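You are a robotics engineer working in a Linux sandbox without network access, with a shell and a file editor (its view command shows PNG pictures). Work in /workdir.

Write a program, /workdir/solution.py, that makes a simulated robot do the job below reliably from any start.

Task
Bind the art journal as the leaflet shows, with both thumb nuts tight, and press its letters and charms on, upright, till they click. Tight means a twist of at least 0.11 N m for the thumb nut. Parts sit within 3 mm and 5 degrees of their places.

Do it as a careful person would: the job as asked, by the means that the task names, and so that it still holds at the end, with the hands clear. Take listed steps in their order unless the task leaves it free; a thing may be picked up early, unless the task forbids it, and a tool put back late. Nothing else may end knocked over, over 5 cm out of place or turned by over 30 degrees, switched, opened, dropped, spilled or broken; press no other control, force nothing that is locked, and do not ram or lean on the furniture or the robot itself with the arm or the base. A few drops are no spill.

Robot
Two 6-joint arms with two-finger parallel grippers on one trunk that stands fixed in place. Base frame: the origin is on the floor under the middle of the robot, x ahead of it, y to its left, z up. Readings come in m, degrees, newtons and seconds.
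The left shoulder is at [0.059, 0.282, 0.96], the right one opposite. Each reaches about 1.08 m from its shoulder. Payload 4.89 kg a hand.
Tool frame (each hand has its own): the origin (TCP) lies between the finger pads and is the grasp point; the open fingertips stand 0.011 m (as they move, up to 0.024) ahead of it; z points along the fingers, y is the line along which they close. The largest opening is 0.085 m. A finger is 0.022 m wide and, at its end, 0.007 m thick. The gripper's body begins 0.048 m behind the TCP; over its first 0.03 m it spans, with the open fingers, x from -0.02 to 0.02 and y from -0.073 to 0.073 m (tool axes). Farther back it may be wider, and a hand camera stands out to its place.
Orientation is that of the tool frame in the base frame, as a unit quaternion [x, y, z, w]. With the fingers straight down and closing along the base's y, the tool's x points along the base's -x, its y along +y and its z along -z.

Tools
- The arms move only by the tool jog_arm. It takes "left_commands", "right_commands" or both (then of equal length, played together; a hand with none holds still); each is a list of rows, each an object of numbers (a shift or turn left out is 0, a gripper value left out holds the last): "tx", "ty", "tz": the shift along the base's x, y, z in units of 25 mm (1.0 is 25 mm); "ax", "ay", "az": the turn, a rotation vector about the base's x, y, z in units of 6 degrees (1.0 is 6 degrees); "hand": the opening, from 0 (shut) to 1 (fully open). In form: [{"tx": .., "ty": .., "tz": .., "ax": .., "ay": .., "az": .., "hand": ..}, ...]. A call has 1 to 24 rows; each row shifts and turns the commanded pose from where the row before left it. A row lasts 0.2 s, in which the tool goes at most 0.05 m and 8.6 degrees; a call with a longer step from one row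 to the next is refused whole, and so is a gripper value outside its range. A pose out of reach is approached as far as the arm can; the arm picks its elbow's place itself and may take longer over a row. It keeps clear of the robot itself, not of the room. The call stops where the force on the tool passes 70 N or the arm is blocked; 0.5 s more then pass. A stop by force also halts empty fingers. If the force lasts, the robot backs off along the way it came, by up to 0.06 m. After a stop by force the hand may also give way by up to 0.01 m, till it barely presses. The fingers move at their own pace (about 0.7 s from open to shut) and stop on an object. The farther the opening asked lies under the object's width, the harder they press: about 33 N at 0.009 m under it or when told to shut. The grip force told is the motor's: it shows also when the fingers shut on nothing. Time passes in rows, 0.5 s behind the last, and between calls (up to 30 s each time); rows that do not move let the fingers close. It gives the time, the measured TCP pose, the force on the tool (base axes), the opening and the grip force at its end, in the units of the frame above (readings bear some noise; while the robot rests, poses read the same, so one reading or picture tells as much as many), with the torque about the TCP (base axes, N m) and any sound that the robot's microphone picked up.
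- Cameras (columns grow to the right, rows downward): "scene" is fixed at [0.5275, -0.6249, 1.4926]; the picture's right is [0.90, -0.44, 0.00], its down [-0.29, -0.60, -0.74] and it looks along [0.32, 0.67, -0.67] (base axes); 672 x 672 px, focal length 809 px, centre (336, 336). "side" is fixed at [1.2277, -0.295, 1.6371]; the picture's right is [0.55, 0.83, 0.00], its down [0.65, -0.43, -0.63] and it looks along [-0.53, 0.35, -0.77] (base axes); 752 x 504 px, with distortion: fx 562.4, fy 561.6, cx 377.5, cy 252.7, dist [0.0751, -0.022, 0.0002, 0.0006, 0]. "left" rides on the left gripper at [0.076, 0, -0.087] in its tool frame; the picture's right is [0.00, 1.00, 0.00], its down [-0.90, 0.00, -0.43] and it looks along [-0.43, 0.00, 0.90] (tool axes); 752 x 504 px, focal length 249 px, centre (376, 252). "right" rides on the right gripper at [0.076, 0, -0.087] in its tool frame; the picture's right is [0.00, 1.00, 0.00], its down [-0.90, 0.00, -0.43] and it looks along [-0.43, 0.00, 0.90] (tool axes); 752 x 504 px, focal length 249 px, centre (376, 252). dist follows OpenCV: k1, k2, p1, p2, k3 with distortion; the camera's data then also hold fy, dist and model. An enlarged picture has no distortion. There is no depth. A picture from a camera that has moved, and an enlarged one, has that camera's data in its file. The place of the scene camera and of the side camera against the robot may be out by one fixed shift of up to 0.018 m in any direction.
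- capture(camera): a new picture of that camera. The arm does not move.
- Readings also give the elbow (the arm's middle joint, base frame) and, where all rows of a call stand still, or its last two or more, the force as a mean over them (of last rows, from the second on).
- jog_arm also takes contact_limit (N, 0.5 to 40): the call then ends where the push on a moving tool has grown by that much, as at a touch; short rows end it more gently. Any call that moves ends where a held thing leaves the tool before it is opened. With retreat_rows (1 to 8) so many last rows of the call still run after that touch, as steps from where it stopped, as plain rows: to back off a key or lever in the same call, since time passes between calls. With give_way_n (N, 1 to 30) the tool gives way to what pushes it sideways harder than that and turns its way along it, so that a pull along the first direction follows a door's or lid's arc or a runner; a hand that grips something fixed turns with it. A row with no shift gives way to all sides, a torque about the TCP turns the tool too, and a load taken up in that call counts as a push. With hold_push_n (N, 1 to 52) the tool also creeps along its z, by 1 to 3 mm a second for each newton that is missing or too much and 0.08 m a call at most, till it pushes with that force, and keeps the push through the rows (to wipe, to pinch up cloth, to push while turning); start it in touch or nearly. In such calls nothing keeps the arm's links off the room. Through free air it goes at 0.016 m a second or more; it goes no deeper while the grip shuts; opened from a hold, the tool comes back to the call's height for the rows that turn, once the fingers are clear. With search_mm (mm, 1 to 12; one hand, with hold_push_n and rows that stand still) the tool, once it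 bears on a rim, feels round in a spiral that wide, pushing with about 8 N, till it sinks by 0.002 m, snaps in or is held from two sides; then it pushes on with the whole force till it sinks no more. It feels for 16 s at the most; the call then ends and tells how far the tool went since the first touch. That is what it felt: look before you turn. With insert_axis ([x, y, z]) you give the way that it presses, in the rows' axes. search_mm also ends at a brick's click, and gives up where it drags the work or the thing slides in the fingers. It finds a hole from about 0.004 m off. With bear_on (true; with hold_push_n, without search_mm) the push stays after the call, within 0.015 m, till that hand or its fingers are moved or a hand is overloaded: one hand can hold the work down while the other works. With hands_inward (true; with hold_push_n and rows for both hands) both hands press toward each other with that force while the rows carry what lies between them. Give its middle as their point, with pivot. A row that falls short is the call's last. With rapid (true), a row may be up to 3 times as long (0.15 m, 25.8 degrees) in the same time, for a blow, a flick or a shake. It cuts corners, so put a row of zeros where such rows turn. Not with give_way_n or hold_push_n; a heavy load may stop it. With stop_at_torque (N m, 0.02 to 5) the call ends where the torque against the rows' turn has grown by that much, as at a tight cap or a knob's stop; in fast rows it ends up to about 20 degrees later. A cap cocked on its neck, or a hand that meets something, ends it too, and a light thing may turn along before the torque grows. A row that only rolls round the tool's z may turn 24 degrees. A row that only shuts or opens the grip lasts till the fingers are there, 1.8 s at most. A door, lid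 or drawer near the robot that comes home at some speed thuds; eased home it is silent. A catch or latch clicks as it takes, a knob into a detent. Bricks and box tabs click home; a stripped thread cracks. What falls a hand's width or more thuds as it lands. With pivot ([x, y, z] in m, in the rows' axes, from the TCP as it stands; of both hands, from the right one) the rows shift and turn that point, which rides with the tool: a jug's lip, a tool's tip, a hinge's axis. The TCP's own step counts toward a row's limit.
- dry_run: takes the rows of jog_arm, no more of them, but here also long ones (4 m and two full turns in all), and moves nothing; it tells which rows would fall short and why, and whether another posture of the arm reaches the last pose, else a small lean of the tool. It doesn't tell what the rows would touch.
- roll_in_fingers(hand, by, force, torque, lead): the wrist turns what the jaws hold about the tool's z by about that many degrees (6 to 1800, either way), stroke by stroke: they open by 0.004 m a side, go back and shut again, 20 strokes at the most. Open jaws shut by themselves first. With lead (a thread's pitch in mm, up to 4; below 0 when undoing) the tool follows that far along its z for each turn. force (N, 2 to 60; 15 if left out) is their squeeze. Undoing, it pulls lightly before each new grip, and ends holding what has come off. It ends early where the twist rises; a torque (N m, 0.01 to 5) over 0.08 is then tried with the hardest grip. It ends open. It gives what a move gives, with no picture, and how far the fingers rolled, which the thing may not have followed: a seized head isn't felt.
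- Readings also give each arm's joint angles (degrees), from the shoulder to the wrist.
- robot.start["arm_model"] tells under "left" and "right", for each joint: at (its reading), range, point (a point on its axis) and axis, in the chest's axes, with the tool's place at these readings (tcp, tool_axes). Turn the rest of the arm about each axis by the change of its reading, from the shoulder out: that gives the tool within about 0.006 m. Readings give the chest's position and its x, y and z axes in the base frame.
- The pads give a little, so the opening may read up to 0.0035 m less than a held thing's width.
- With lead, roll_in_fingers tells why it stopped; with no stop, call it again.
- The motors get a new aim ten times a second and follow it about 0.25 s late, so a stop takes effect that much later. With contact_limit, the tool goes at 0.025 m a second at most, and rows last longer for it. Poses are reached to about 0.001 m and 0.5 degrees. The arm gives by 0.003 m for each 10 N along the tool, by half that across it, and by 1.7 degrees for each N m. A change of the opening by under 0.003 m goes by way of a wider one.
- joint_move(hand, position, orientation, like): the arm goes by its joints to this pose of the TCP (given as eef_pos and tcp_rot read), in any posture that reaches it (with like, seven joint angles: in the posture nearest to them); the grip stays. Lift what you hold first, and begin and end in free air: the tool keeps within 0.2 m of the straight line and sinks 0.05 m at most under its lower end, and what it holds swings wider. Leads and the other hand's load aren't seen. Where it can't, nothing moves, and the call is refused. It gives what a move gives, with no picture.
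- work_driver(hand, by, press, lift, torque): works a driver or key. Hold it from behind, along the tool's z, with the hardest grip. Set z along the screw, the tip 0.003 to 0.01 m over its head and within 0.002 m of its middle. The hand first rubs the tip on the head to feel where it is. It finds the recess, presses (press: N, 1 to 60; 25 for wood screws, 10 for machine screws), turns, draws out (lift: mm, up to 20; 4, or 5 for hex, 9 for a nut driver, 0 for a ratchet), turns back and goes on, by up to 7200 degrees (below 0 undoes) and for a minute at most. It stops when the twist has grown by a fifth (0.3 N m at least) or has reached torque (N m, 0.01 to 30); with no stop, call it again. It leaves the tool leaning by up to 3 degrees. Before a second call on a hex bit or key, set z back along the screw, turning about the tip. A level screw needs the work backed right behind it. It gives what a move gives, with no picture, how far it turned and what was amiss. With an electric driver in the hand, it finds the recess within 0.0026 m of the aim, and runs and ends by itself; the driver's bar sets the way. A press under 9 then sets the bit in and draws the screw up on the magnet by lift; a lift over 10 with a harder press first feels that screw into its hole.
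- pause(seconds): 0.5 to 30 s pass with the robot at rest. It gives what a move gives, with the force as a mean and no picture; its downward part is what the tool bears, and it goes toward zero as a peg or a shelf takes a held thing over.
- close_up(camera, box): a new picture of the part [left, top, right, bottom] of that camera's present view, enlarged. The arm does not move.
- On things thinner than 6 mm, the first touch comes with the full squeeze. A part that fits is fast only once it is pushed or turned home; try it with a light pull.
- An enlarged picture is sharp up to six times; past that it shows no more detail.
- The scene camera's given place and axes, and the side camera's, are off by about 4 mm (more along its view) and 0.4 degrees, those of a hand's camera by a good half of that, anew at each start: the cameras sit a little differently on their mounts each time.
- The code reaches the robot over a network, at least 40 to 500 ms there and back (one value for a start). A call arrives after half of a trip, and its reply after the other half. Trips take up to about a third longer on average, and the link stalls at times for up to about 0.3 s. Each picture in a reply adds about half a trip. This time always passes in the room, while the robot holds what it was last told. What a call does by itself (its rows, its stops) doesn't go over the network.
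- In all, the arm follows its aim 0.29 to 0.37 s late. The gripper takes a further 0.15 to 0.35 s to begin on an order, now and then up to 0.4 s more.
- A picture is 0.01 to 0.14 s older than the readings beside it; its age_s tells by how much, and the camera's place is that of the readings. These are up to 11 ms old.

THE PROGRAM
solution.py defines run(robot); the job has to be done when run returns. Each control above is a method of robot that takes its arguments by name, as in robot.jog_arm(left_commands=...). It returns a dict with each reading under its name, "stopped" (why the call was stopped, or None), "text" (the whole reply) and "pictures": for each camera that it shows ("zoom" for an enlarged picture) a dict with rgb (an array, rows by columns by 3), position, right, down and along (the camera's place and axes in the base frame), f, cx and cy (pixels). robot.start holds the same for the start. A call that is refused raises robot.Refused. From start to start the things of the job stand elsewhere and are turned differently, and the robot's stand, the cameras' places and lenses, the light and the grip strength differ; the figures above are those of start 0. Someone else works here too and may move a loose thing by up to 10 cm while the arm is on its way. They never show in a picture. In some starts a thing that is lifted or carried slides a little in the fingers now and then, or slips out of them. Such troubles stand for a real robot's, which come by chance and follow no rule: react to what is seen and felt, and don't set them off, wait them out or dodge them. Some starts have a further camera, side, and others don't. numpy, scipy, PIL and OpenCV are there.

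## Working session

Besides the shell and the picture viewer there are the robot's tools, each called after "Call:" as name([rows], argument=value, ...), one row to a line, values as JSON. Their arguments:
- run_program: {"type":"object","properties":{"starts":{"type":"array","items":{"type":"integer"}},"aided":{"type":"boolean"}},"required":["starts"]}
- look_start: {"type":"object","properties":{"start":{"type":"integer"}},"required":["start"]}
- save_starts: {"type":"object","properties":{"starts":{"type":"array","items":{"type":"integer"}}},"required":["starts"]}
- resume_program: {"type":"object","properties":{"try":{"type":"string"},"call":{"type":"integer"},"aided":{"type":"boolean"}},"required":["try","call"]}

Start 0 reads:
time_s: 0.0
left_eef_pos: [0.6014, 0.2805, 1.1215]
left_tcp_rot: [0.0, 1.0, 0.0, 0.0]
left_contact_force: [-0.7, 0.2, -0.9]
left_wrist_torque: [0.02, -0.01, 0.02]
left_gripper_width: 0.0853
left_gripper_force: 0.0
left_joint angles: [0.5, 6.9, 0.0, 85.8, 92.7, 90.0, 0.5]
left_elbow: [0.1091, 0.4126, 1.3828]
right_eef_pos: [0.5338, -0.2636, 1.097]
right_tcp_rot: [0.0, 1.0, 0.0, 0.0]
right_contact_force: [-0.1, 0.6, -0.2]
right_wrist_torque: [-0.01, 0.01, -0.02]
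right_gripper_width: 0.0852
right_gripper_force: 0.0
right_joint angles: [2.7, -1.2, 0.0, 97.9, 96.7, 90.0, 2.7]
right_elbow: [0.0509, -0.4138, 1.3836]
chest position: [-0.0, -0.0001, 0.9601]
chest axes: [[1.0, -0.0002, 0.0], [0.0002, 1.0, 0.0], [0.0, 0.0, 1.0]]
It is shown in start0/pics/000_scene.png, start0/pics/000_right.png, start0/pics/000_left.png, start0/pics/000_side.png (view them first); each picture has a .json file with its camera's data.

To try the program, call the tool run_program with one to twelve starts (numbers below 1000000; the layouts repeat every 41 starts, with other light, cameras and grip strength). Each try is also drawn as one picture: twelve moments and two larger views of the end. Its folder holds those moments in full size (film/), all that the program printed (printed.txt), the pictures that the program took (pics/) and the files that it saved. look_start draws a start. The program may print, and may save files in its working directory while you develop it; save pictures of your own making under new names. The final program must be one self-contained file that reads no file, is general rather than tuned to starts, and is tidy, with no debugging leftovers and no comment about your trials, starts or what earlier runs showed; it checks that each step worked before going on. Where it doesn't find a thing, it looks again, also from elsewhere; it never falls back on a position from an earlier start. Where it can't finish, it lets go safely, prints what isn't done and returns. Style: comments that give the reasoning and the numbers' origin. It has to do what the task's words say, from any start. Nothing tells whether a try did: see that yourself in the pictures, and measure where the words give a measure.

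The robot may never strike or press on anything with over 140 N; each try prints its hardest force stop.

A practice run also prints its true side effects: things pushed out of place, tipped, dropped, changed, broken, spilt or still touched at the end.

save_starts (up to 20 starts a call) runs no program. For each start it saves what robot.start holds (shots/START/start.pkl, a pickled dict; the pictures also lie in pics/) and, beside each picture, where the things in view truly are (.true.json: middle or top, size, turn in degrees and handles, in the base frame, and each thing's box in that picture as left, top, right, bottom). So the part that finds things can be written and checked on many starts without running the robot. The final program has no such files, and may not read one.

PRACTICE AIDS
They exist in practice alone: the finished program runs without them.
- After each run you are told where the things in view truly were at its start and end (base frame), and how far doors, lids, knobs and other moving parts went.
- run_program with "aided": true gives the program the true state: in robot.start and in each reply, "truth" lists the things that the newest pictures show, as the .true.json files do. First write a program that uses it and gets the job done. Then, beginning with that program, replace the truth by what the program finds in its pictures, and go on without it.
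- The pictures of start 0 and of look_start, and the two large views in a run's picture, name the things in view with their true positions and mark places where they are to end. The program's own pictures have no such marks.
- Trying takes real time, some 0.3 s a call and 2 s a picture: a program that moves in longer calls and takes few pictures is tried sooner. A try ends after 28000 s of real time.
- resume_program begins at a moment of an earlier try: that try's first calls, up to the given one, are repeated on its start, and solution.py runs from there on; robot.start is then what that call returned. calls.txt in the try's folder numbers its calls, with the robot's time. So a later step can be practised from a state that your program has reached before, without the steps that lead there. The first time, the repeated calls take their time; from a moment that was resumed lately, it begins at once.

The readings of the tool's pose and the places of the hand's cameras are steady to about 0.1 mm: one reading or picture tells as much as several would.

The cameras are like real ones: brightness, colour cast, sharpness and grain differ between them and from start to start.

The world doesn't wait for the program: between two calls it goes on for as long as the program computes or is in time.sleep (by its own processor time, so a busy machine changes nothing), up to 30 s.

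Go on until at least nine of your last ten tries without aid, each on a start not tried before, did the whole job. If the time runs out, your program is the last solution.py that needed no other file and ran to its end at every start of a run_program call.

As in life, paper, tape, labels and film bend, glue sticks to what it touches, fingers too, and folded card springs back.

```bash
cd /workdir; ls -laR . | head -50; for f in start0/pics/*.json; do echo $f; cat $f; echo; done; nproc; free -g; python3 -V; pip list 2>/dev/null
```

```text
.:
total 16
drwxr-xr-x  4 agent agent 4096 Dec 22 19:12 .
drwxr-xr-x 22 root  root  4096 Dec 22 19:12 ..
drwxr-xr-x  2 agent agent 4096 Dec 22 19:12 pics
drwxr-xr-x  3 agent agent 4096 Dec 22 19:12 start0

./pics:
total 8
drwxr-xr-x 2 agent agent 4096 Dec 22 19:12 .
drwxr-xr-x 4 agent agent 4096 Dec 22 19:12 ..

./start0:
total 12
drwxr-xr-x 3 agent agent 4096 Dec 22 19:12 .
drwxr-xr-x 4 agent agent 4096 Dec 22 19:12 ..
drwxr-xr-x 2 agent agent 4096 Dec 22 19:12 pics

./start0/pics:
total 2304
drwxr-xr-x 2 agent agent   4096 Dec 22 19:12 .
drwxr-xr-x 3 agent agent   4096 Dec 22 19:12 ..
-rw-r--r-- 1 agent agent    195 Jan  1  1970 000_left.json
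-rw-r--r-- 1 agent agent 508514 Jan  1  1970 000_left.png
-rw-r--r-- 1 agent agent    197 Jan  1  1970 000_right.json
-rw-r--r-- 1 agent agent 531981 Jan  1  1970 000_right.png
-rw-r--r-- 1 agent agent    199 Jan  1  1970 000_scene.json
-rw-r--r-- 1 agent agent 715475 Jan  1  1970 000_scene.png
-rw-r--r-- 1 agent agent    273 Jan  1  1970 000_side.json
-rw-r--r-- 1 agent agent 571323 Jan  1  1970 000_side.png
start0/pics/000_left.json
{"position": [0.5257, 0.2801, 1.207], "right": [0.002, 1.0, -0.0014], "down": [0.9033, -0.0012, 0.4291], "along": [0.4291, -0.0021, -0.9033], "f": 249.1, "cx": 376.0, "cy": 252.0, "age_s": 0.026}
start0/pics/000_right.json
{"position": [0.4584, -0.2627, 1.1843], "right": [0.0019, 1.0, -0.0009], "down": [0.9032, -0.0013, 0.4293], "along": [0.4293, -0.0016, -0.9032], "f": 249.1, "cx": 376.0, "cy": 252.0, "age_s": 0.02}
start0/pics/000_scene.json
{"position": [0.5275, -0.6249, 1.4926], "right": [0.8997, -0.4366, 0.0], "down": [-0.2933, -0.6043, -0.7408], "along": [0.3234, 0.6665, -0.6717], "f": 809.2, "cx": 336.0, "cy": 336.0, "age_s": 0.083}
start0/pics/000_side.json
{"position": [1.2277, -0.295, 1.6371], "right": [0.5504, 0.8349, 0.0], "down": [0.6467, -0.4264, -0.6324], "along": [-0.528, 0.3481, -0.7746], "f": 562.4, "cx": 377.5, "cy": 252.7, "fy": 561.6, "dist": [0.0751, -0.022, 0.0002, 0.0006, 0], "model": "radial", "age_s": 0.064}
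2
               total        used        free      shared  buff/cache   available
Mem:               3           0           3           0           0           3
Swap:              0           0           0
Python 3.13.15
```

View /workdir/start0/pics/000_scene.png

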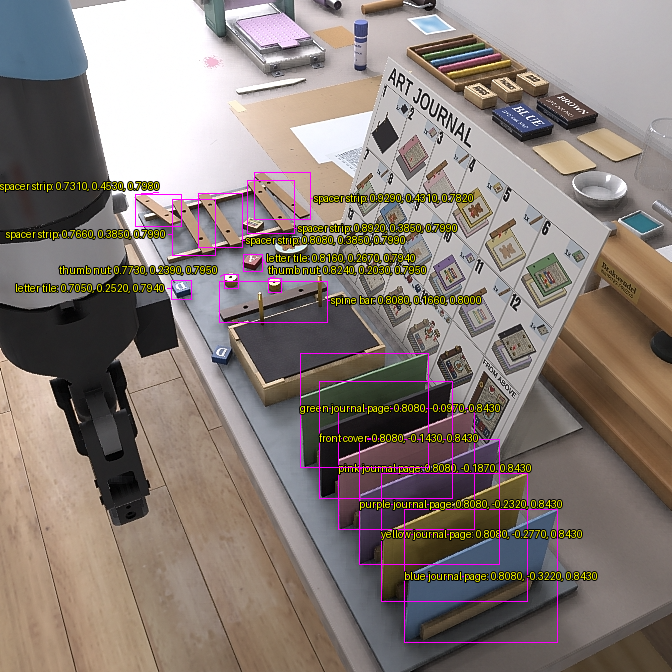

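View /workdir/start0/pics/000_right.png

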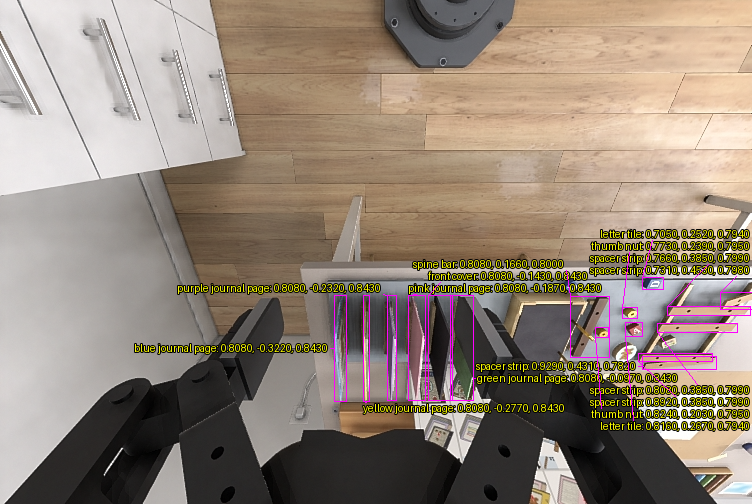

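View /workdir/start0/pics/000_left.png

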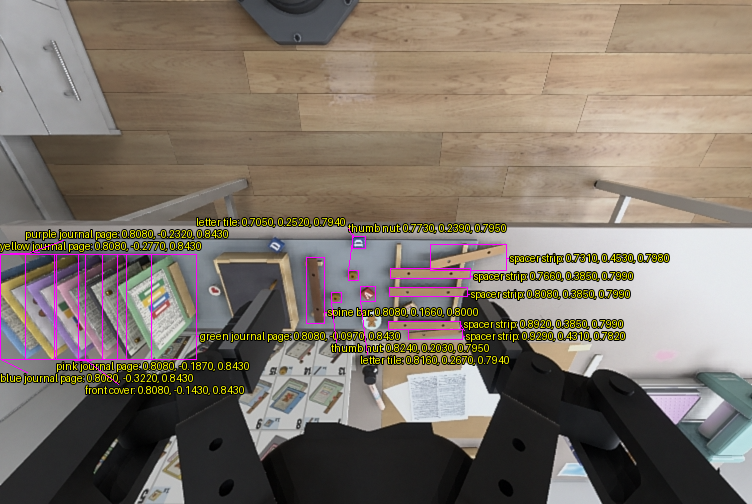

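View /workdir/start0/pics/000_side.png

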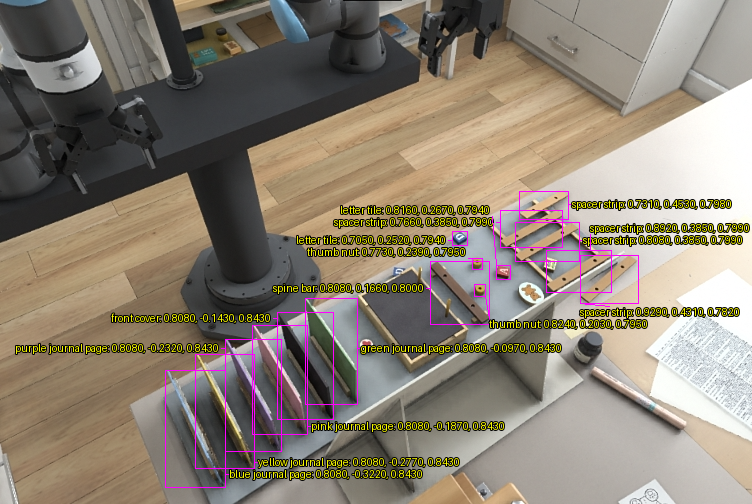

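Call:
save_starts(starts=[0,1,2,3,4,5,6,7,8,9,10,11,12,13,14,15,16,17,18,19])

```text
shots/0: start.pkl, pics/000_scene.true.json, pics/000_right.true.json, pics/000_left.true.json, pics/000_side.true.json
shots/1: start.pkl, pics/000_scene.true.json, pics/000_right.true.json, pics/000_left.true.json, pics/000_side.true.json
shots/2: start.pkl, pics/000_scene.true.json, pics/000_right.true.json, pics/000_left.true.json, pics/000_side.true.json
shots/3: start.pkl, pics/000_scene.true.json, pics/000_right.true.json, pics/000_left.true.json, pics/000_side.true.json
shots/4: start.pkl, pics/000_scene.true.json, pics/000_right.true.json, pics/000_left.true.json, pics/000_side.true.json
shots/5: start.pkl, pics/000_scene.true.json, pics/000_right.true.json, pics/000_left.true.json, pics/000_side.true.json
shots/6: start.pkl, pics/000_scene.true.json, pics/000_right.true.json, pics/000_left.true.json, pics/000_side.true.json
shots/7: start.pkl, pics/000_scene.true.json, pics/000_right.true.json, pics/000_left.true.json, pics/000_side.true.json
shots/8: start.pkl, pics/000_scene.true.json, pics/000_right.true.json, pics/000_left.true.json, pics/000_side.true.json
shots/9: start.pkl, pics/000_scene.true.json, pics/000_right.true.json, pics/000_left.true.json, pics/000_side.true.json
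shots/10: start.pkl, pics/000_scene.true.json, pics/000_right.true.json, pics/000_left.true.json, pics/000_side.true.json
shots/11: start.pkl, pics/000_scene.true.json, pics/000_right.true.json, pics/000_left.true.json, pics/000_side.true.json
shots/12: start.pkl, pics/000_scene.true.json, pics/000_right.true.json, pics/000_left.true.json, pics/000_side.true.json
shots/13: start.pkl, pics/000_scene.true.json, pics/000_right.true.json, pics/000_left.true.json, pics/000_side.true.json
shots/14: start.pkl, pics/000_scene.true.json, pics/000_right.true.json, pics/000_left.true.json, pics/000_side.true.json
shots/15: start.pkl, pics/000_scene.true.json, pics/000_right.true.json, pics/000_left.true.json, pics/000_side.true.json
shots/16: start.pkl, pics/000_scene.true.json, pics/000_right.true.json, pics/000_left.true.json, pics/000_side.true.json
shots/17: start.pkl, pics/000_scene.true.json, pics/000_right.true.json, pics/000_left.true.json, pics/000_side.true.json
shots/18: start.pkl, pics/000_scene.true.json, pics/000_right.true.json, pics/000_left.true.json, pics/000_side.true.json
shots/19: start.pkl, pics/000_scene.true.json, pics/000_right.true.json, pics/000_left.true.json, pics/000_side.true.json
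```

Call:
save_starts(starts=[20,21,22,23,24,25,26,27,28,29])

```text
shots/20: start.pkl, pics/000_scene.true.json, pics/000_right.true.json, pics/000_left.true.json, pics/000_side.true.json
shots/21: start.pkl, pics/000_scene.true.json, pics/000_right.true.json, pics/000_left.true.json, pics/000_side.true.json
shots/22: start.pkl, pics/000_scene.true.json, pics/000_right.true.json, pics/000_left.true.json, pics/000_side.true.json
shots/23: start.pkl, pics/000_scene.true.json, pics/000_right.true.json, pics/000_left.true.json, pics/000_side.true.json
shots/24: start.pkl, pics/000_scene.true.json, pics/000_right.true.json, pics/000_left.true.json, pics/000_side.true.json
shots/25: start.pkl, pics/000_scene.true.json, pics/000_right.true.json, pics/000_left.true.json, pics/000_side.true.json
shots/26: start.pkl, pics/000_scene.true.json, pics/000_right.true.json, pics/000_left.true.json, pics/000_side.true.json
shots/27: start.pkl, pics/000_scene.true.json, pics/000_right.true.json, pics/000_left.true.json, pics/000_side.true.json
shots/28: start.pkl, pics/000_scene.true.json, pics/000_right.true.json, pics/000_left.true.json, pics/000_side.true.json
shots/29: start.pkl, pics/000_scene.true.json, pics/000_right.true.json, pics/000_left.true.json, pics/000_side.true.json
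```

```bash
cd /workdir; ls -R shots/0 shots/1; for f in shots/0/pics/*.true.json; do echo $f; cat $f; echo; done; python3 -c "
import pickle
d=pickle.load(open('shots/0/start.pkl','rb'))
for k,v in d.items():
    if k!='pictures': print(k,':',v)
print({k:{a:b for a,b in v.items() if a!='rgb'} for k,v in d['pictures'].items()})
"
```

```text
shots/0:
pics
start.pkl

shots/0/pics:
000_left.json
000_left.png
000_left.true.json
000_right.json
000_right.png
000_right.true.json
000_scene.json
000_scene.png
000_scene.true.json
000_side.json
000_side.png
000_side.true.json

shots/1:
pics
start.pkl

shots/1/pics:
000_left.json
000_left.png
000_left.true.json
000_right.json
000_right.png
000_right.true.json
000_scene.json
000_scene.png
000_scene.true.json
000_side.json
000_side.png
000_side.true.json
shots/0/pics/000_left.true.json
{"time_s": 0.0, "things": [{"name": "pink journal page", "centre": [0.808, -0.187, 0.843], "size": [0.108, 0.15, 0.006], "yaw": 90.0, "tilt": 91, "foot_top_z": [0.789, 0.897], "box": [56, 254, 126, 359]}, {"name": "spacer strip", "centre": [0.731, 0.453, 0.798], "size": [0.018, 0.15, 0.004], "yaw": -173.0, "tilt": 12, "foot_top_z": [0.78, 0.816], "box": [430, 244, 506, 270]}, {"name": "yellow journal page", "centre": [0.808, -0.277, 0.843], "size": [0.108, 0.15, 0.006], "yaw": 90.0, "tilt": 91, "foot_top_z": [0.789, 0.897], "box": [0, 254, 78, 359]}, {"name": "spacer strip", "centre": [0.766, 0.385, 0.799], "size": [0.018, 0.15, 0.004], "yaw": 0.0, "tilt": 0, "foot_top_z": [0.797, 0.801], "box": [390, 268, 470, 278]}, {"name": "green journal page", "centre": [0.808, -0.097, 0.843], "size": [0.108, 0.15, 0.006], "yaw": 90.0, "tilt": 91, "foot_top_z": [0.789, 0.897], "box": [117, 254, 196, 359]}, {"name": "spacer strip", "centre": [0.808, 0.385, 0.799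], "size": [0.018, 0.15, 0.004], "yaw": 0.0, "tilt": 0, "foot_top_z": [0.797, 0.801], "box": [389, 287, 467, 296]}, {"name": "blue journal page", "centre": [0.808, -0.322, 0.843], "size": [0.108, 0.15, 0.006], "yaw": 90.0, "tilt": 91, "foot_top_z": [0.789, 0.897], "box": [0, 254, 54, 359]}, {"name": "spacer strip", "centre": [0.929, 0.431, 0.782], "size": [0.018, 0.15, 0.004], "yaw": -173.0, "tilt": 0, "foot_top_z": [0.78, 0.784], "box": [408, 329, 462, 339]}, {"name": "purple journal page", "centre": [0.808, -0.232, 0.843], "size": [0.108, 0.15, 0.006], "yaw": 90.0, "tilt": 91, "foot_top_z": [0.789, 0.897], "box": [25, 254, 102, 359]}, {"name": "spacer strip", "centre": [0.892, 0.385, 0.799], "size": [0.018, 0.15, 0.004], "yaw": 0.0, "tilt": 0, "foot_top_z": [0.797, 0.801], "box": [388, 321, 460, 329]}, {"name": "front cover", "centre": [0.808, -0.143, 0.843], "size": [0.108, 0.15, 0.008], "yaw": 90.0, "tilt": 90, "foot_top_z": [0.789, 0.897], "box": [85, 254, 151, 359]}, {"name": "spine bar", "centre": [0.808, 0.166, 0.8], "size": [0.018, 0.15, 0.007], "yaw": -90.0, "tilt": 0, "foot_top_z": [0.797, 0.804], "box": [306, 257, 324, 323]}, {"name": "thumb nut", "centre": [0.773, 0.239, 0.795], "size": [0.019, 0.019, 0.012], "yaw": 22.0, "tilt": 0, "foot_top_z": [0.789, 0.801], "box": [348, 270, 358, 280]}, {"name": "thumb nut", "centre": [0.824, 0.203, 0.795], "size": [0.019, 0.019, 0.012], "yaw": 124.0, "tilt": 0, "foot_top_z": [0.789, 0.801], "box": [331, 292, 341, 302]}, {"name": "letter tile", "centre": [0.705, 0.252, 0.794], "size": [0.02, 0.022, 0.01], "yaw": -179.0, "tilt": 0, "foot_top_z": [0.789, 0.799], "box": [352, 236, 365, 248]}, {"name": "letter tile", "centre": [0.816, 0.267, 0.794], "size": [0.02, 0.022, 0.01], "yaw": 130.0, "tilt": 0, "foot_top_z": [0.789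, 0.799], "box": [360, 286, 375, 301]}]}
shots/0/pics/000_right.true.json
{"time_s": 0.0, "things": [{"name": "pink journal page", "centre": [0.808, -0.187, 0.843], "size": [0.108, 0.15, 0.006], "yaw": 90.0, "tilt": 91, "foot_top_z": [0.789, 0.897], "box": [408, 295, 425, 400]}, {"name": "spacer strip", "centre": [0.731, 0.453, 0.798], "size": [0.018, 0.15, 0.004], "yaw": -173.0, "tilt": 12, "foot_top_z": [0.78, 0.816], "box": [720, 292, 752, 309]}, {"name": "yellow journal page", "centre": [0.808, -0.277, 0.843], "size": [0.108, 0.15, 0.006], "yaw": 90.0, "tilt": 91, "foot_top_z": [0.789, 0.897], "box": [363, 295, 369, 401]}, {"name": "spacer strip", "centre": [0.766, 0.385, 0.799], "size": [0.018, 0.15, 0.004], "yaw": 0.0, "tilt": 0, "foot_top_z": [0.797, 0.801], "box": [667, 306, 750, 315]}, {"name": "green journal page", "centre": [0.808, -0.097, 0.843], "size": [0.108, 0.15, 0.006], "yaw": 90.0, "tilt": 91, "foot_top_z": [0.789, 0.897], "box": [450, 295, 473, 400]}, {"name": "spacer strip", "centre": [0.808, 0.385, 0.799], "size": [0.018, 0.15, 0.004], "yaw": 0.0, "tilt": 0, "foot_top_z": [0.797, 0.801], "box": [657, 323, 737, 332]}, {"name": "blue journal page", "centre": [0.808, -0.322, 0.843], "size": [0.108, 0.15, 0.006], "yaw": 90.0, "tilt": 91, "foot_top_z": [0.789, 0.897], "box": [334, 295, 346, 401]}, {"name": "spacer strip", "centre": [0.929, 0.431, 0.782], "size": [0.018, 0.15, 0.004], "yaw": -173.0, "tilt": 0, "foot_top_z": [0.78, 0.784], "box": [642, 356, 716, 369]}, {"name": "purple journal page", "centre": [0.808, -0.232, 0.843], "size": [0.108, 0.15, 0.006], "yaw": 90.0, "tilt": 91, "foot_top_z": [0.789, 0.897], "box": [387, 295, 396, 400]}, {"name": "spacer strip", "centre": [0.892, 0.385, 0.799], "size": [0.018, 0.15, 0.004], "yaw": 0.0, "tilt": 0,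 "foot_top_z": [0.797, 0.801], "box": [638, 353, 712, 361]}, {"name": "front cover", "centre": [0.808, -0.143, 0.843], "size": [0.108, 0.15, 0.008], "yaw": 90.0, "tilt": 90, "foot_top_z": [0.789, 0.897], "box": [428, 295, 452, 400]}, {"name": "spine bar", "centre": [0.808, 0.166, 0.8], "size": [0.018, 0.15, 0.007], "yaw": -90.0, "tilt": 0, "foot_top_z": [0.797, 0.804], "box": [570, 296, 609, 357]}, {"name": "thumb nut", "centre": [0.773, 0.239, 0.795], "size": [0.019, 0.019, 0.012], "yaw": 22.0, "tilt": 0, "foot_top_z": [0.789, 0.801], "box": [622, 307, 637, 318]}, {"name": "thumb nut", "centre": [0.824, 0.203, 0.795], "size": [0.019, 0.019, 0.012], "yaw": 124.0, "tilt": 0, "foot_top_z": [0.789, 0.801], "box": [595, 327, 608, 337]}, {"name": "letter tile", "centre": [0.705, 0.252, 0.794], "size": [0.02, 0.022, 0.01], "yaw": -179.0, "tilt": 0, "foot_top_z": [0.789, 0.799], "box": [642, 277, 663, 289]}, {"name": "letter tile", "centre": [0.816, 0.267, 0.794], "size": [0.02, 0.022, 0.01], "yaw": 130.0, "tilt": 0, "foot_top_z": [0.789, 0.799], "box": [625, 322, 642, 336]}]}
shots/0/pics/000_scene.true.json
{"time_s": 0.0, "things": [{"name": "pink journal page", "centre": [0.808, -0.187, 0.843], "size": [0.108, 0.15, 0.006], "yaw": 90.0, "tilt": 91, "foot_top_z": [0.789, 0.897], "box": [338, 408, 474, 529]}, {"name": "spacer strip", "centre": [0.731, 0.453, 0.798], "size": [0.018, 0.15, 0.004], "yaw": -173.0, "tilt": 12, "foot_top_z": [0.78, 0.816], "box": [135, 194, 181, 226]}, {"name": "yellow journal page", "centre": [0.808, -0.277, 0.843], "size": [0.108, 0.15, 0.006], "yaw": 90.0, "tilt": 91, "foot_top_z": [0.789, 0.897], "box": [381, 473, 527, 601]}, {"name": "spacer strip", "centre": [0.766, 0.385, 0.799], "size": [0.018, 0.15, 0.004], "yaw": 0.0, "tilt": 0, "foot_top_z":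 [0.797, 0.801], "box": [172, 199, 215, 255]}, {"name": "green journal page", "centre": [0.808, -0.097, 0.843], "size": [0.108, 0.15, 0.006], "yaw": 90.0, "tilt": 91, "foot_top_z": [0.789, 0.897], "box": [300, 353, 428, 467]}, {"name": "spacer strip", "centre": [0.808, 0.385, 0.799], "size": [0.018, 0.15, 0.004], "yaw": 0.0, "tilt": 0, "foot_top_z": [0.797, 0.801], "box": [198, 193, 242, 247]}, {"name": "blue journal page", "centre": [0.808, -0.322, 0.843], "size": [0.108, 0.15, 0.006], "yaw": 90.0, "tilt": 91, "foot_top_z": [0.789, 0.897], "box": [404, 509, 557, 642]}, {"name": "spacer strip", "centre": [0.929, 0.431, 0.782], "size": [0.018, 0.15, 0.004], "yaw": -173.0, "tilt": 0, "foot_top_z": [0.78, 0.784], "box": [254, 172, 310, 219]}, {"name": "purple journal page", "centre": [0.808, -0.232, 0.843], "size": [0.108, 0.15, 0.006], "yaw": 90.0, "tilt": 91, "foot_top_z": [0.789, 0.897], "box": [359, 439, 499, 564]}, {"name": "spacer strip", "centre": [0.892, 0.385, 0.799], "size": [0.018, 0.15, 0.004], "yaw": 0.0, "tilt": 0, "foot_top_z": [0.797, 0.801], "box": [247, 180, 294, 233]}, {"name": "front cover", "centre": [0.808, -0.143, 0.843], "size": [0.108, 0.15, 0.008], "yaw": 90.0, "tilt": 90, "foot_top_z": [0.789, 0.897], "box": [319, 381, 452, 498]}, {"name": "spine bar", "centre": [0.808, 0.166, 0.8], "size": [0.018, 0.15, 0.007], "yaw": -90.0, "tilt": 0, "foot_top_z": [0.797, 0.804], "box": [219, 281, 327, 322]}, {"name": "thumb nut", "centre": [0.773, 0.239, 0.795], "size": [0.019, 0.019, 0.012], "yaw": 22.0, "tilt": 0, "foot_top_z": [0.789, 0.801], "box": [224, 274, 238, 288]}, {"name": "thumb nut", "centre": [0.824, 0.203, 0.795], "size": [0.019, 0.019, 0.012], "yaw": 124.0, "tilt": 0, "foot_top_z": [0.789, 0.801], "box": [268, 278, 281, 292]}, {"name": "letter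 tile", "centre": [0.705, 0.252, 0.794], "size": [0.02, 0.022, 0.01], "yaw": -179.0, "tilt": 0, "foot_top_z": [0.789, 0.799], "box": [171, 280, 191, 299]}, {"name": "letter tile", "centre": [0.816, 0.267, 0.794], "size": [0.02, 0.022, 0.01], "yaw": 130.0, "tilt": 0, "foot_top_z": [0.789, 0.799], "box": [243, 254, 262, 271]}]}
shots/0/pics/000_side.true.json
{"time_s": 0.0, "things": [{"name": "pink journal page", "centre": [0.808, -0.187, 0.843], "size": [0.108, 0.15, 0.006], "yaw": 90.0, "tilt": 91, "foot_top_z": [0.789, 0.897], "box": [252, 325, 307, 434]}, {"name": "spacer strip", "centre": [0.731, 0.453, 0.798], "size": [0.018, 0.15, 0.004], "yaw": -173.0, "tilt": 12, "foot_top_z": [0.78, 0.816], "box": [519, 191, 568, 219]}, {"name": "yellow journal page", "centre": [0.808, -0.277, 0.843], "size": [0.108, 0.15, 0.006], "yaw": 90.0, "tilt": 91, "foot_top_z": [0.789, 0.897], "box": [195, 354, 254, 468]}, {"name": "spacer strip", "centre": [0.766, 0.385, 0.799], "size": [0.018, 0.15, 0.004], "yaw": 0.0, "tilt": 0, "foot_top_z": [0.797, 0.801], "box": [500, 210, 562, 247]}, {"name": "green journal page", "centre": [0.808, -0.097, 0.843], "size": [0.108, 0.15, 0.006], "yaw": 90.0, "tilt": 91, "foot_top_z": [0.789, 0.897], "box": [305, 298, 357, 404]}, {"name": "spacer strip", "centre": [0.808, 0.385, 0.799], "size": [0.018, 0.15, 0.004], "yaw": 0.0, "tilt": 0, "foot_top_z": [0.797, 0.801], "box": [515, 222, 579, 261]}, {"name": "blue journal page", "centre": [0.808, -0.322, 0.843], "size": [0.108, 0.15, 0.006], "yaw": 90.0, "tilt": 91, "foot_top_z": [0.789, 0.897], "box": [165, 370, 225, 487]}, {"name": "spacer strip", "centre": [0.929, 0.431, 0.782], "size": [0.018, 0.15, 0.004], "yaw": -173.0, "tilt": 0, "foot_top_z": [0.78, 0.784], "box": [580, 255, 638, 303]}, {"name":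 "purple journal page", "centre": [0.808, -0.232, 0.843], "size": [0.108, 0.15, 0.006], "yaw": 90.0, "tilt": 91, "foot_top_z": [0.789, 0.897], "box": [225, 339, 281, 451]}, {"name": "spacer strip", "centre": [0.892, 0.385, 0.799], "size": [0.018, 0.15, 0.004], "yaw": 0.0, "tilt": 0, "foot_top_z": [0.797, 0.801], "box": [546, 250, 611, 292]}, {"name": "front cover", "centre": [0.808, -0.143, 0.843], "size": [0.108, 0.15, 0.008], "yaw": 90.0, "tilt": 90, "foot_top_z": [0.789, 0.897], "box": [277, 312, 333, 419]}, {"name": "spine bar", "centre": [0.808, 0.166, 0.8], "size": [0.018, 0.15, 0.007], "yaw": -90.0, "tilt": 0, "foot_top_z": [0.797, 0.804], "box": [430, 261, 489, 324]}, {"name": "thumb nut", "centre": [0.773, 0.239, 0.795], "size": [0.019, 0.019, 0.012], "yaw": 22.0, "tilt": 0, "foot_top_z": [0.789, 0.801], "box": [472, 258, 482, 269]}, {"name": "thumb nut", "centre": [0.824, 0.203, 0.795], "size": [0.019, 0.019, 0.012], "yaw": 124.0, "tilt": 0, "foot_top_z": [0.789, 0.801], "box": [474, 284, 485, 296]}, {"name": "letter tile", "centre": [0.705, 0.252, 0.794], "size": [0.02, 0.022, 0.01], "yaw": -179.0, "tilt": 0, "foot_top_z": [0.789, 0.799], "box": [452, 231, 467, 245]}, {"name": "letter tile", "centre": [0.816, 0.267, 0.794], "size": [0.02, 0.022, 0.01], "yaw": 130.0, "tilt": 0, "foot_top_z": [0.789, 0.799], "box": [496, 265, 510, 279]}]}
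stopped : None
text : time_s: 0.0
left_eef_pos: [0.6014, 0.2805, 1.1215]
left_tcp_rot: [0.0, 1.0, 0.0, 0.0]
left_contact_force: [-0.7, 0.2, -0.9]
left_wrist_torque: [0.02, -0.01, 0.02]
left_gripper_width: 0.0853
left_gripper_force: 0.0
left_joint angles: [0.5, 6.9, 0.0, 85.8, 92.7, 90.0, 0.5]
left_elbow: [0.1091, 0.4126, 1.3828]
right_eef_pos: [0.5338, -0.2636, 1.097]
right_tcp_rot: [0.0, 1.0, 0.0, 0.0]
right_contact_force: [-0.1, 0.6, -0.2]
right_wrist_torque: [-0.01, 0.01, -0.02]
right_gripper_width: 0.0852
right_gripper_force: 0.0
right_joint angles: [2.7, -1.2, 0.0, 97.9, 96.7, 90.0, 2.7]
right_elbow: [0.0509, -0.4138, 1.3836]
chest position: [-0.0, -0.0001, 0.9601]
chest axes: [[1.0, -0.0002, 0.0], [0.0002, 1.0, 0.0], [0.0, 0.0, 1.0]]
time_s : 0.0
left_eef_pos : [0.6014, 0.2805, 1.1215]
left_tcp_rot : [0.0, 1.0, 0.0, 0.0]
left_contact_force : [-0.7, 0.2, -0.9]
left_wrist_torque : [0.02, -0.01, 0.02]
left_gripper_width : 0.0853
left_gripper_force : 0.0
left_joint angles : [0.5, 6.9, 0.0, 85.8, 92.7, 90.0, 0.5]
left_elbow : [0.1091, 0.4126, 1.3828]
right_eef_pos : [0.5338, -0.2636, 1.097]
right_tcp_rot : [0.0, 1.0, 0.0, 0.0]
right_contact_force : [-0.1, 0.6, -0.2]
right_wrist_torque : [-0.01, 0.01, -0.02]
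right_gripper_width : 0.0852
right_gripper_force : 0.0
right_joint angles : [2.7, -1.2, 0.0, 97.9, 96.7, 90.0, 2.7]
right_elbow : [0.0509, -0.4138, 1.3836]
chest position : [-0.0, -0.0001, 0.9601]
chest axes : [[1.0, -0.0002, 0.0], [0.0002, 1.0, 0.0], [0.0, 0.0, 1.0]]
arm_model : {'left': {'at': [0.54, 6.89, 0.0, 85.83, 92.74, 89.98, 0.55], 'range': [[-170.0, 170.0], [-95.0, 112.0], [0.0, 0.0], [2.0, 164.0], [-66.0, 273.0], [-170.0, 170.0], [-175.0, 175.0]], 'point': [[0.06, 0.42, 0.0], [0.0587, 0.282, 0.0], [0.0587, 0.282, 0.0], [0.1109, 0.4125, 0.4219], [0.5025, 0.4088, 0.4033], [0.5013, 0.2818, 0.4033], [0.6013, 0.2808, 0.3033]], 'axis': [[0.0, 0.0, -1.0], [0.0095, 1.0, 0.0], [0.0, 0.0, 0.0], [0.0095, 1.0, 0.0], [-0.0095, -1.0, 0.0], [1.0, -0.0095, 0.0002], [-0.0002, 0.0003, 1.0]], 'slides': [False, False, False, False, False, False, False], 'tcp': [0.6013, 0.2808, 0.1613], 'tool_axes': [[-1.0, 0.0, -0.0002], [0.0, 1.0, -0.0003], [0.0002, -0.0003, -1.0]]}, 'right': {'at': [2.71, -1.17, 0.0, 97.91, 96.74, 90.0, 2.72], 'range': [[-170.0, 170.0], [-95.0, 112.0], [0.0, 0.0], [2.0, 164.0], [-66.0, 273.0], [-170.0, 170.0], [-175.0, 175.0]], 'point': [[0.06, -0.42, 0.0], [0.0535, -0.2822, 0.0], [0.0535, -0.2822, 0.0], [0.051, -0.4134, 0.4249], [0.4398, -0.395, 0.3789], [0.4339, -0.2682, 0.3789], [0.5337, -0.2635, 0.2789]], 'axis': [[0.0, 0.0, 1.0], [-0.0472, 0.9989, 0.0], [0.0, 0.0, 0.0], [-0.0472, 0.9989, 0.0], [0.0472, -0.9989, 0.0], [-0.9989, -0.0472, 0.0], [0.0, 0.0, -1.0]], 'slides': [False, False, False, False, False, False, False], 'tcp': [0.5338, -0.2635, 0.1368], 'tool_axes': [[-1.0, 0.0002, 0.0], [0.0002, 1.0, 0.0], [0.0, 0.0, -1.0]]}}
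{'scene': {'position': array([ 0.5275, -0.6249,  1.4926]), 'right': array([ 0.8997, -0.4366,  0.    ]), 'down': array([-0.2933, -0.6043, -0.7408]), 'along': array([ 0.3234,  0.6665, -0.6717]), 'f': 809.2, 'cx': 336.0, 'cy': 336.0, 'age_s': 0.083}, 'right': {'position': array([ 0.4584, -0.2627,  1.1843]), 'right': array([ 1.9e-03,  1.0e+00, -9.0e-04]), 'down': array([ 0.9032, -0.0013,  0.4293]), 'along': array([ 0.4293, -0.0016, -0.9032]), 'f': 249.1, 'cx': 376.0, 'cy': 252.0, 'age_s': 0.02}, 'left': {'position': array([0.5257, 0.2801, 1.207 ]), 'right': array([ 0.002 ,  1.    , -0.0014]), 'down': array([ 0.9033, -0.0012,  0.4291]), 'along': array([ 0.4291, -0.0021, -0.9033]), 'f': 249.1, 'cx': 376.0, 'cy': 252.0, 'age_s': 0.026}, 'side': {'position': array([ 1.2277, -0.295 ,  1.6371]), 'right': array([0.5504, 0.8349, 0.    ]), 'down': array([ 0.6467, -0.4264, -0.6324]), 'along': array([-0.528 ,  0.3481, -0.7746]), 'f': 562.4, 'cx': 377.5, 'cy': 252.7, 'fy': 561.6, 'dist': array([ 0.0751, -0.022 ,  0.0002,  0.0006,  0.    ]), 'model': 'radial', 'age_s': 0.064}}
```

Call:
save_starts(starts=[30,31,32,33,34,35,36,37,38,39,40])

```text
shots/30: start.pkl, pics/000_scene.true.json, pics/000_right.true.json, pics/000_left.true.json, pics/000_side.true.json
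shots/31: start.pkl, pics/000_scene.true.json, pics/000_right.true.json, pics/000_left.true.json, pics/000_side.true.json
shots/32: start.pkl, pics/000_scene.true.json, pics/000_right.true.json, pics/000_left.true.json, pics/000_side.true.json
shots/33: start.pkl, pics/000_scene.true.json, pics/000_right.true.json, pics/000_left.true.json, pics/000_side.true.json
shots/34: start.pkl, pics/000_scene.true.json, pics/000_right.true.json, pics/000_left.true.json, pics/000_side.true.json
shots/35: start.pkl, pics/000_scene.true.json, pics/000_right.true.json, pics/000_left.true.json, pics/000_side.true.json
shots/36: start.pkl, pics/000_scene.true.json, pics/000_right.true.json, pics/000_left.true.json, pics/000_side.true.json
shots/37: start.pkl, pics/000_scene.true.json, pics/000_right.true.json, pics/000_left.true.json, pics/000_side.true.json
shots/38: start.pkl, pics/000_scene.true.json, pics/000_right.true.json, pics/000_left.true.json, pics/000_side.true.json
shots/39: start.pkl, pics/000_scene.true.json, pics/000_right.true.json, pics/000_left.true.json, pics/000_side.true.json
shots/40: start.pkl, pics/000_scene.true.json, pics/000_right.true.json, pics/000_left.true.json, pics/000_side.true.json
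```

```bash
cd /workdir; mkdir -p tools view; cat > tools/mont.py <<'E'
import sys, cv2, numpy as np
def mont(files, cols, out, scale=1.0, labels=None):
    ims=[cv2.imread(f) if isinstance(f,str) else f for f in files]
    ims=[cv2.resize(i,None,fx=scale,fy=scale,interpolation=cv2.INTER_AREA if scale<1 else cv2.INTER_CUBIC) for i in ims]
    h=max(i.shape[0] for i in ims); w=max(i.shape[1] for i in ims)
    rows=(len(ims)+cols-1)//cols
    M=np.zeros((rows*h,cols*w,3),np.uint8)
    for k,i in enumerate(ims):
        i=i.copy()
        if labels: cv2.putText(i,str(labels[k]),(5,20),0,0.6,(0,255,255),2)
        M[k//cols*h:k//cols*h+i.shape[0],k%cols*w:k%cols*w+i.shape[1]]=i
    cv2.imwrite(out,M)
if __name__=='__main__':
    out,cols,scale=sys.argv[1],int(sys.argv[2]),float(sys.argv[3])
    fs=sys.argv[4:]
    mont(fs,cols,out,scale,[f.split('/')[-1][:-4] for f in fs])
E
python3 -c "
import sys; sys.path.insert(0,'tools')
from mont import mont
for k in range(0,24,6):
    mont([f'shots/{i}/pics/000_scene.png' for i in range(k,k+6)],3,f'view/scenes{k}.png',1.0,list(range(k,k+6)))
"
```

```text
(no output)
```

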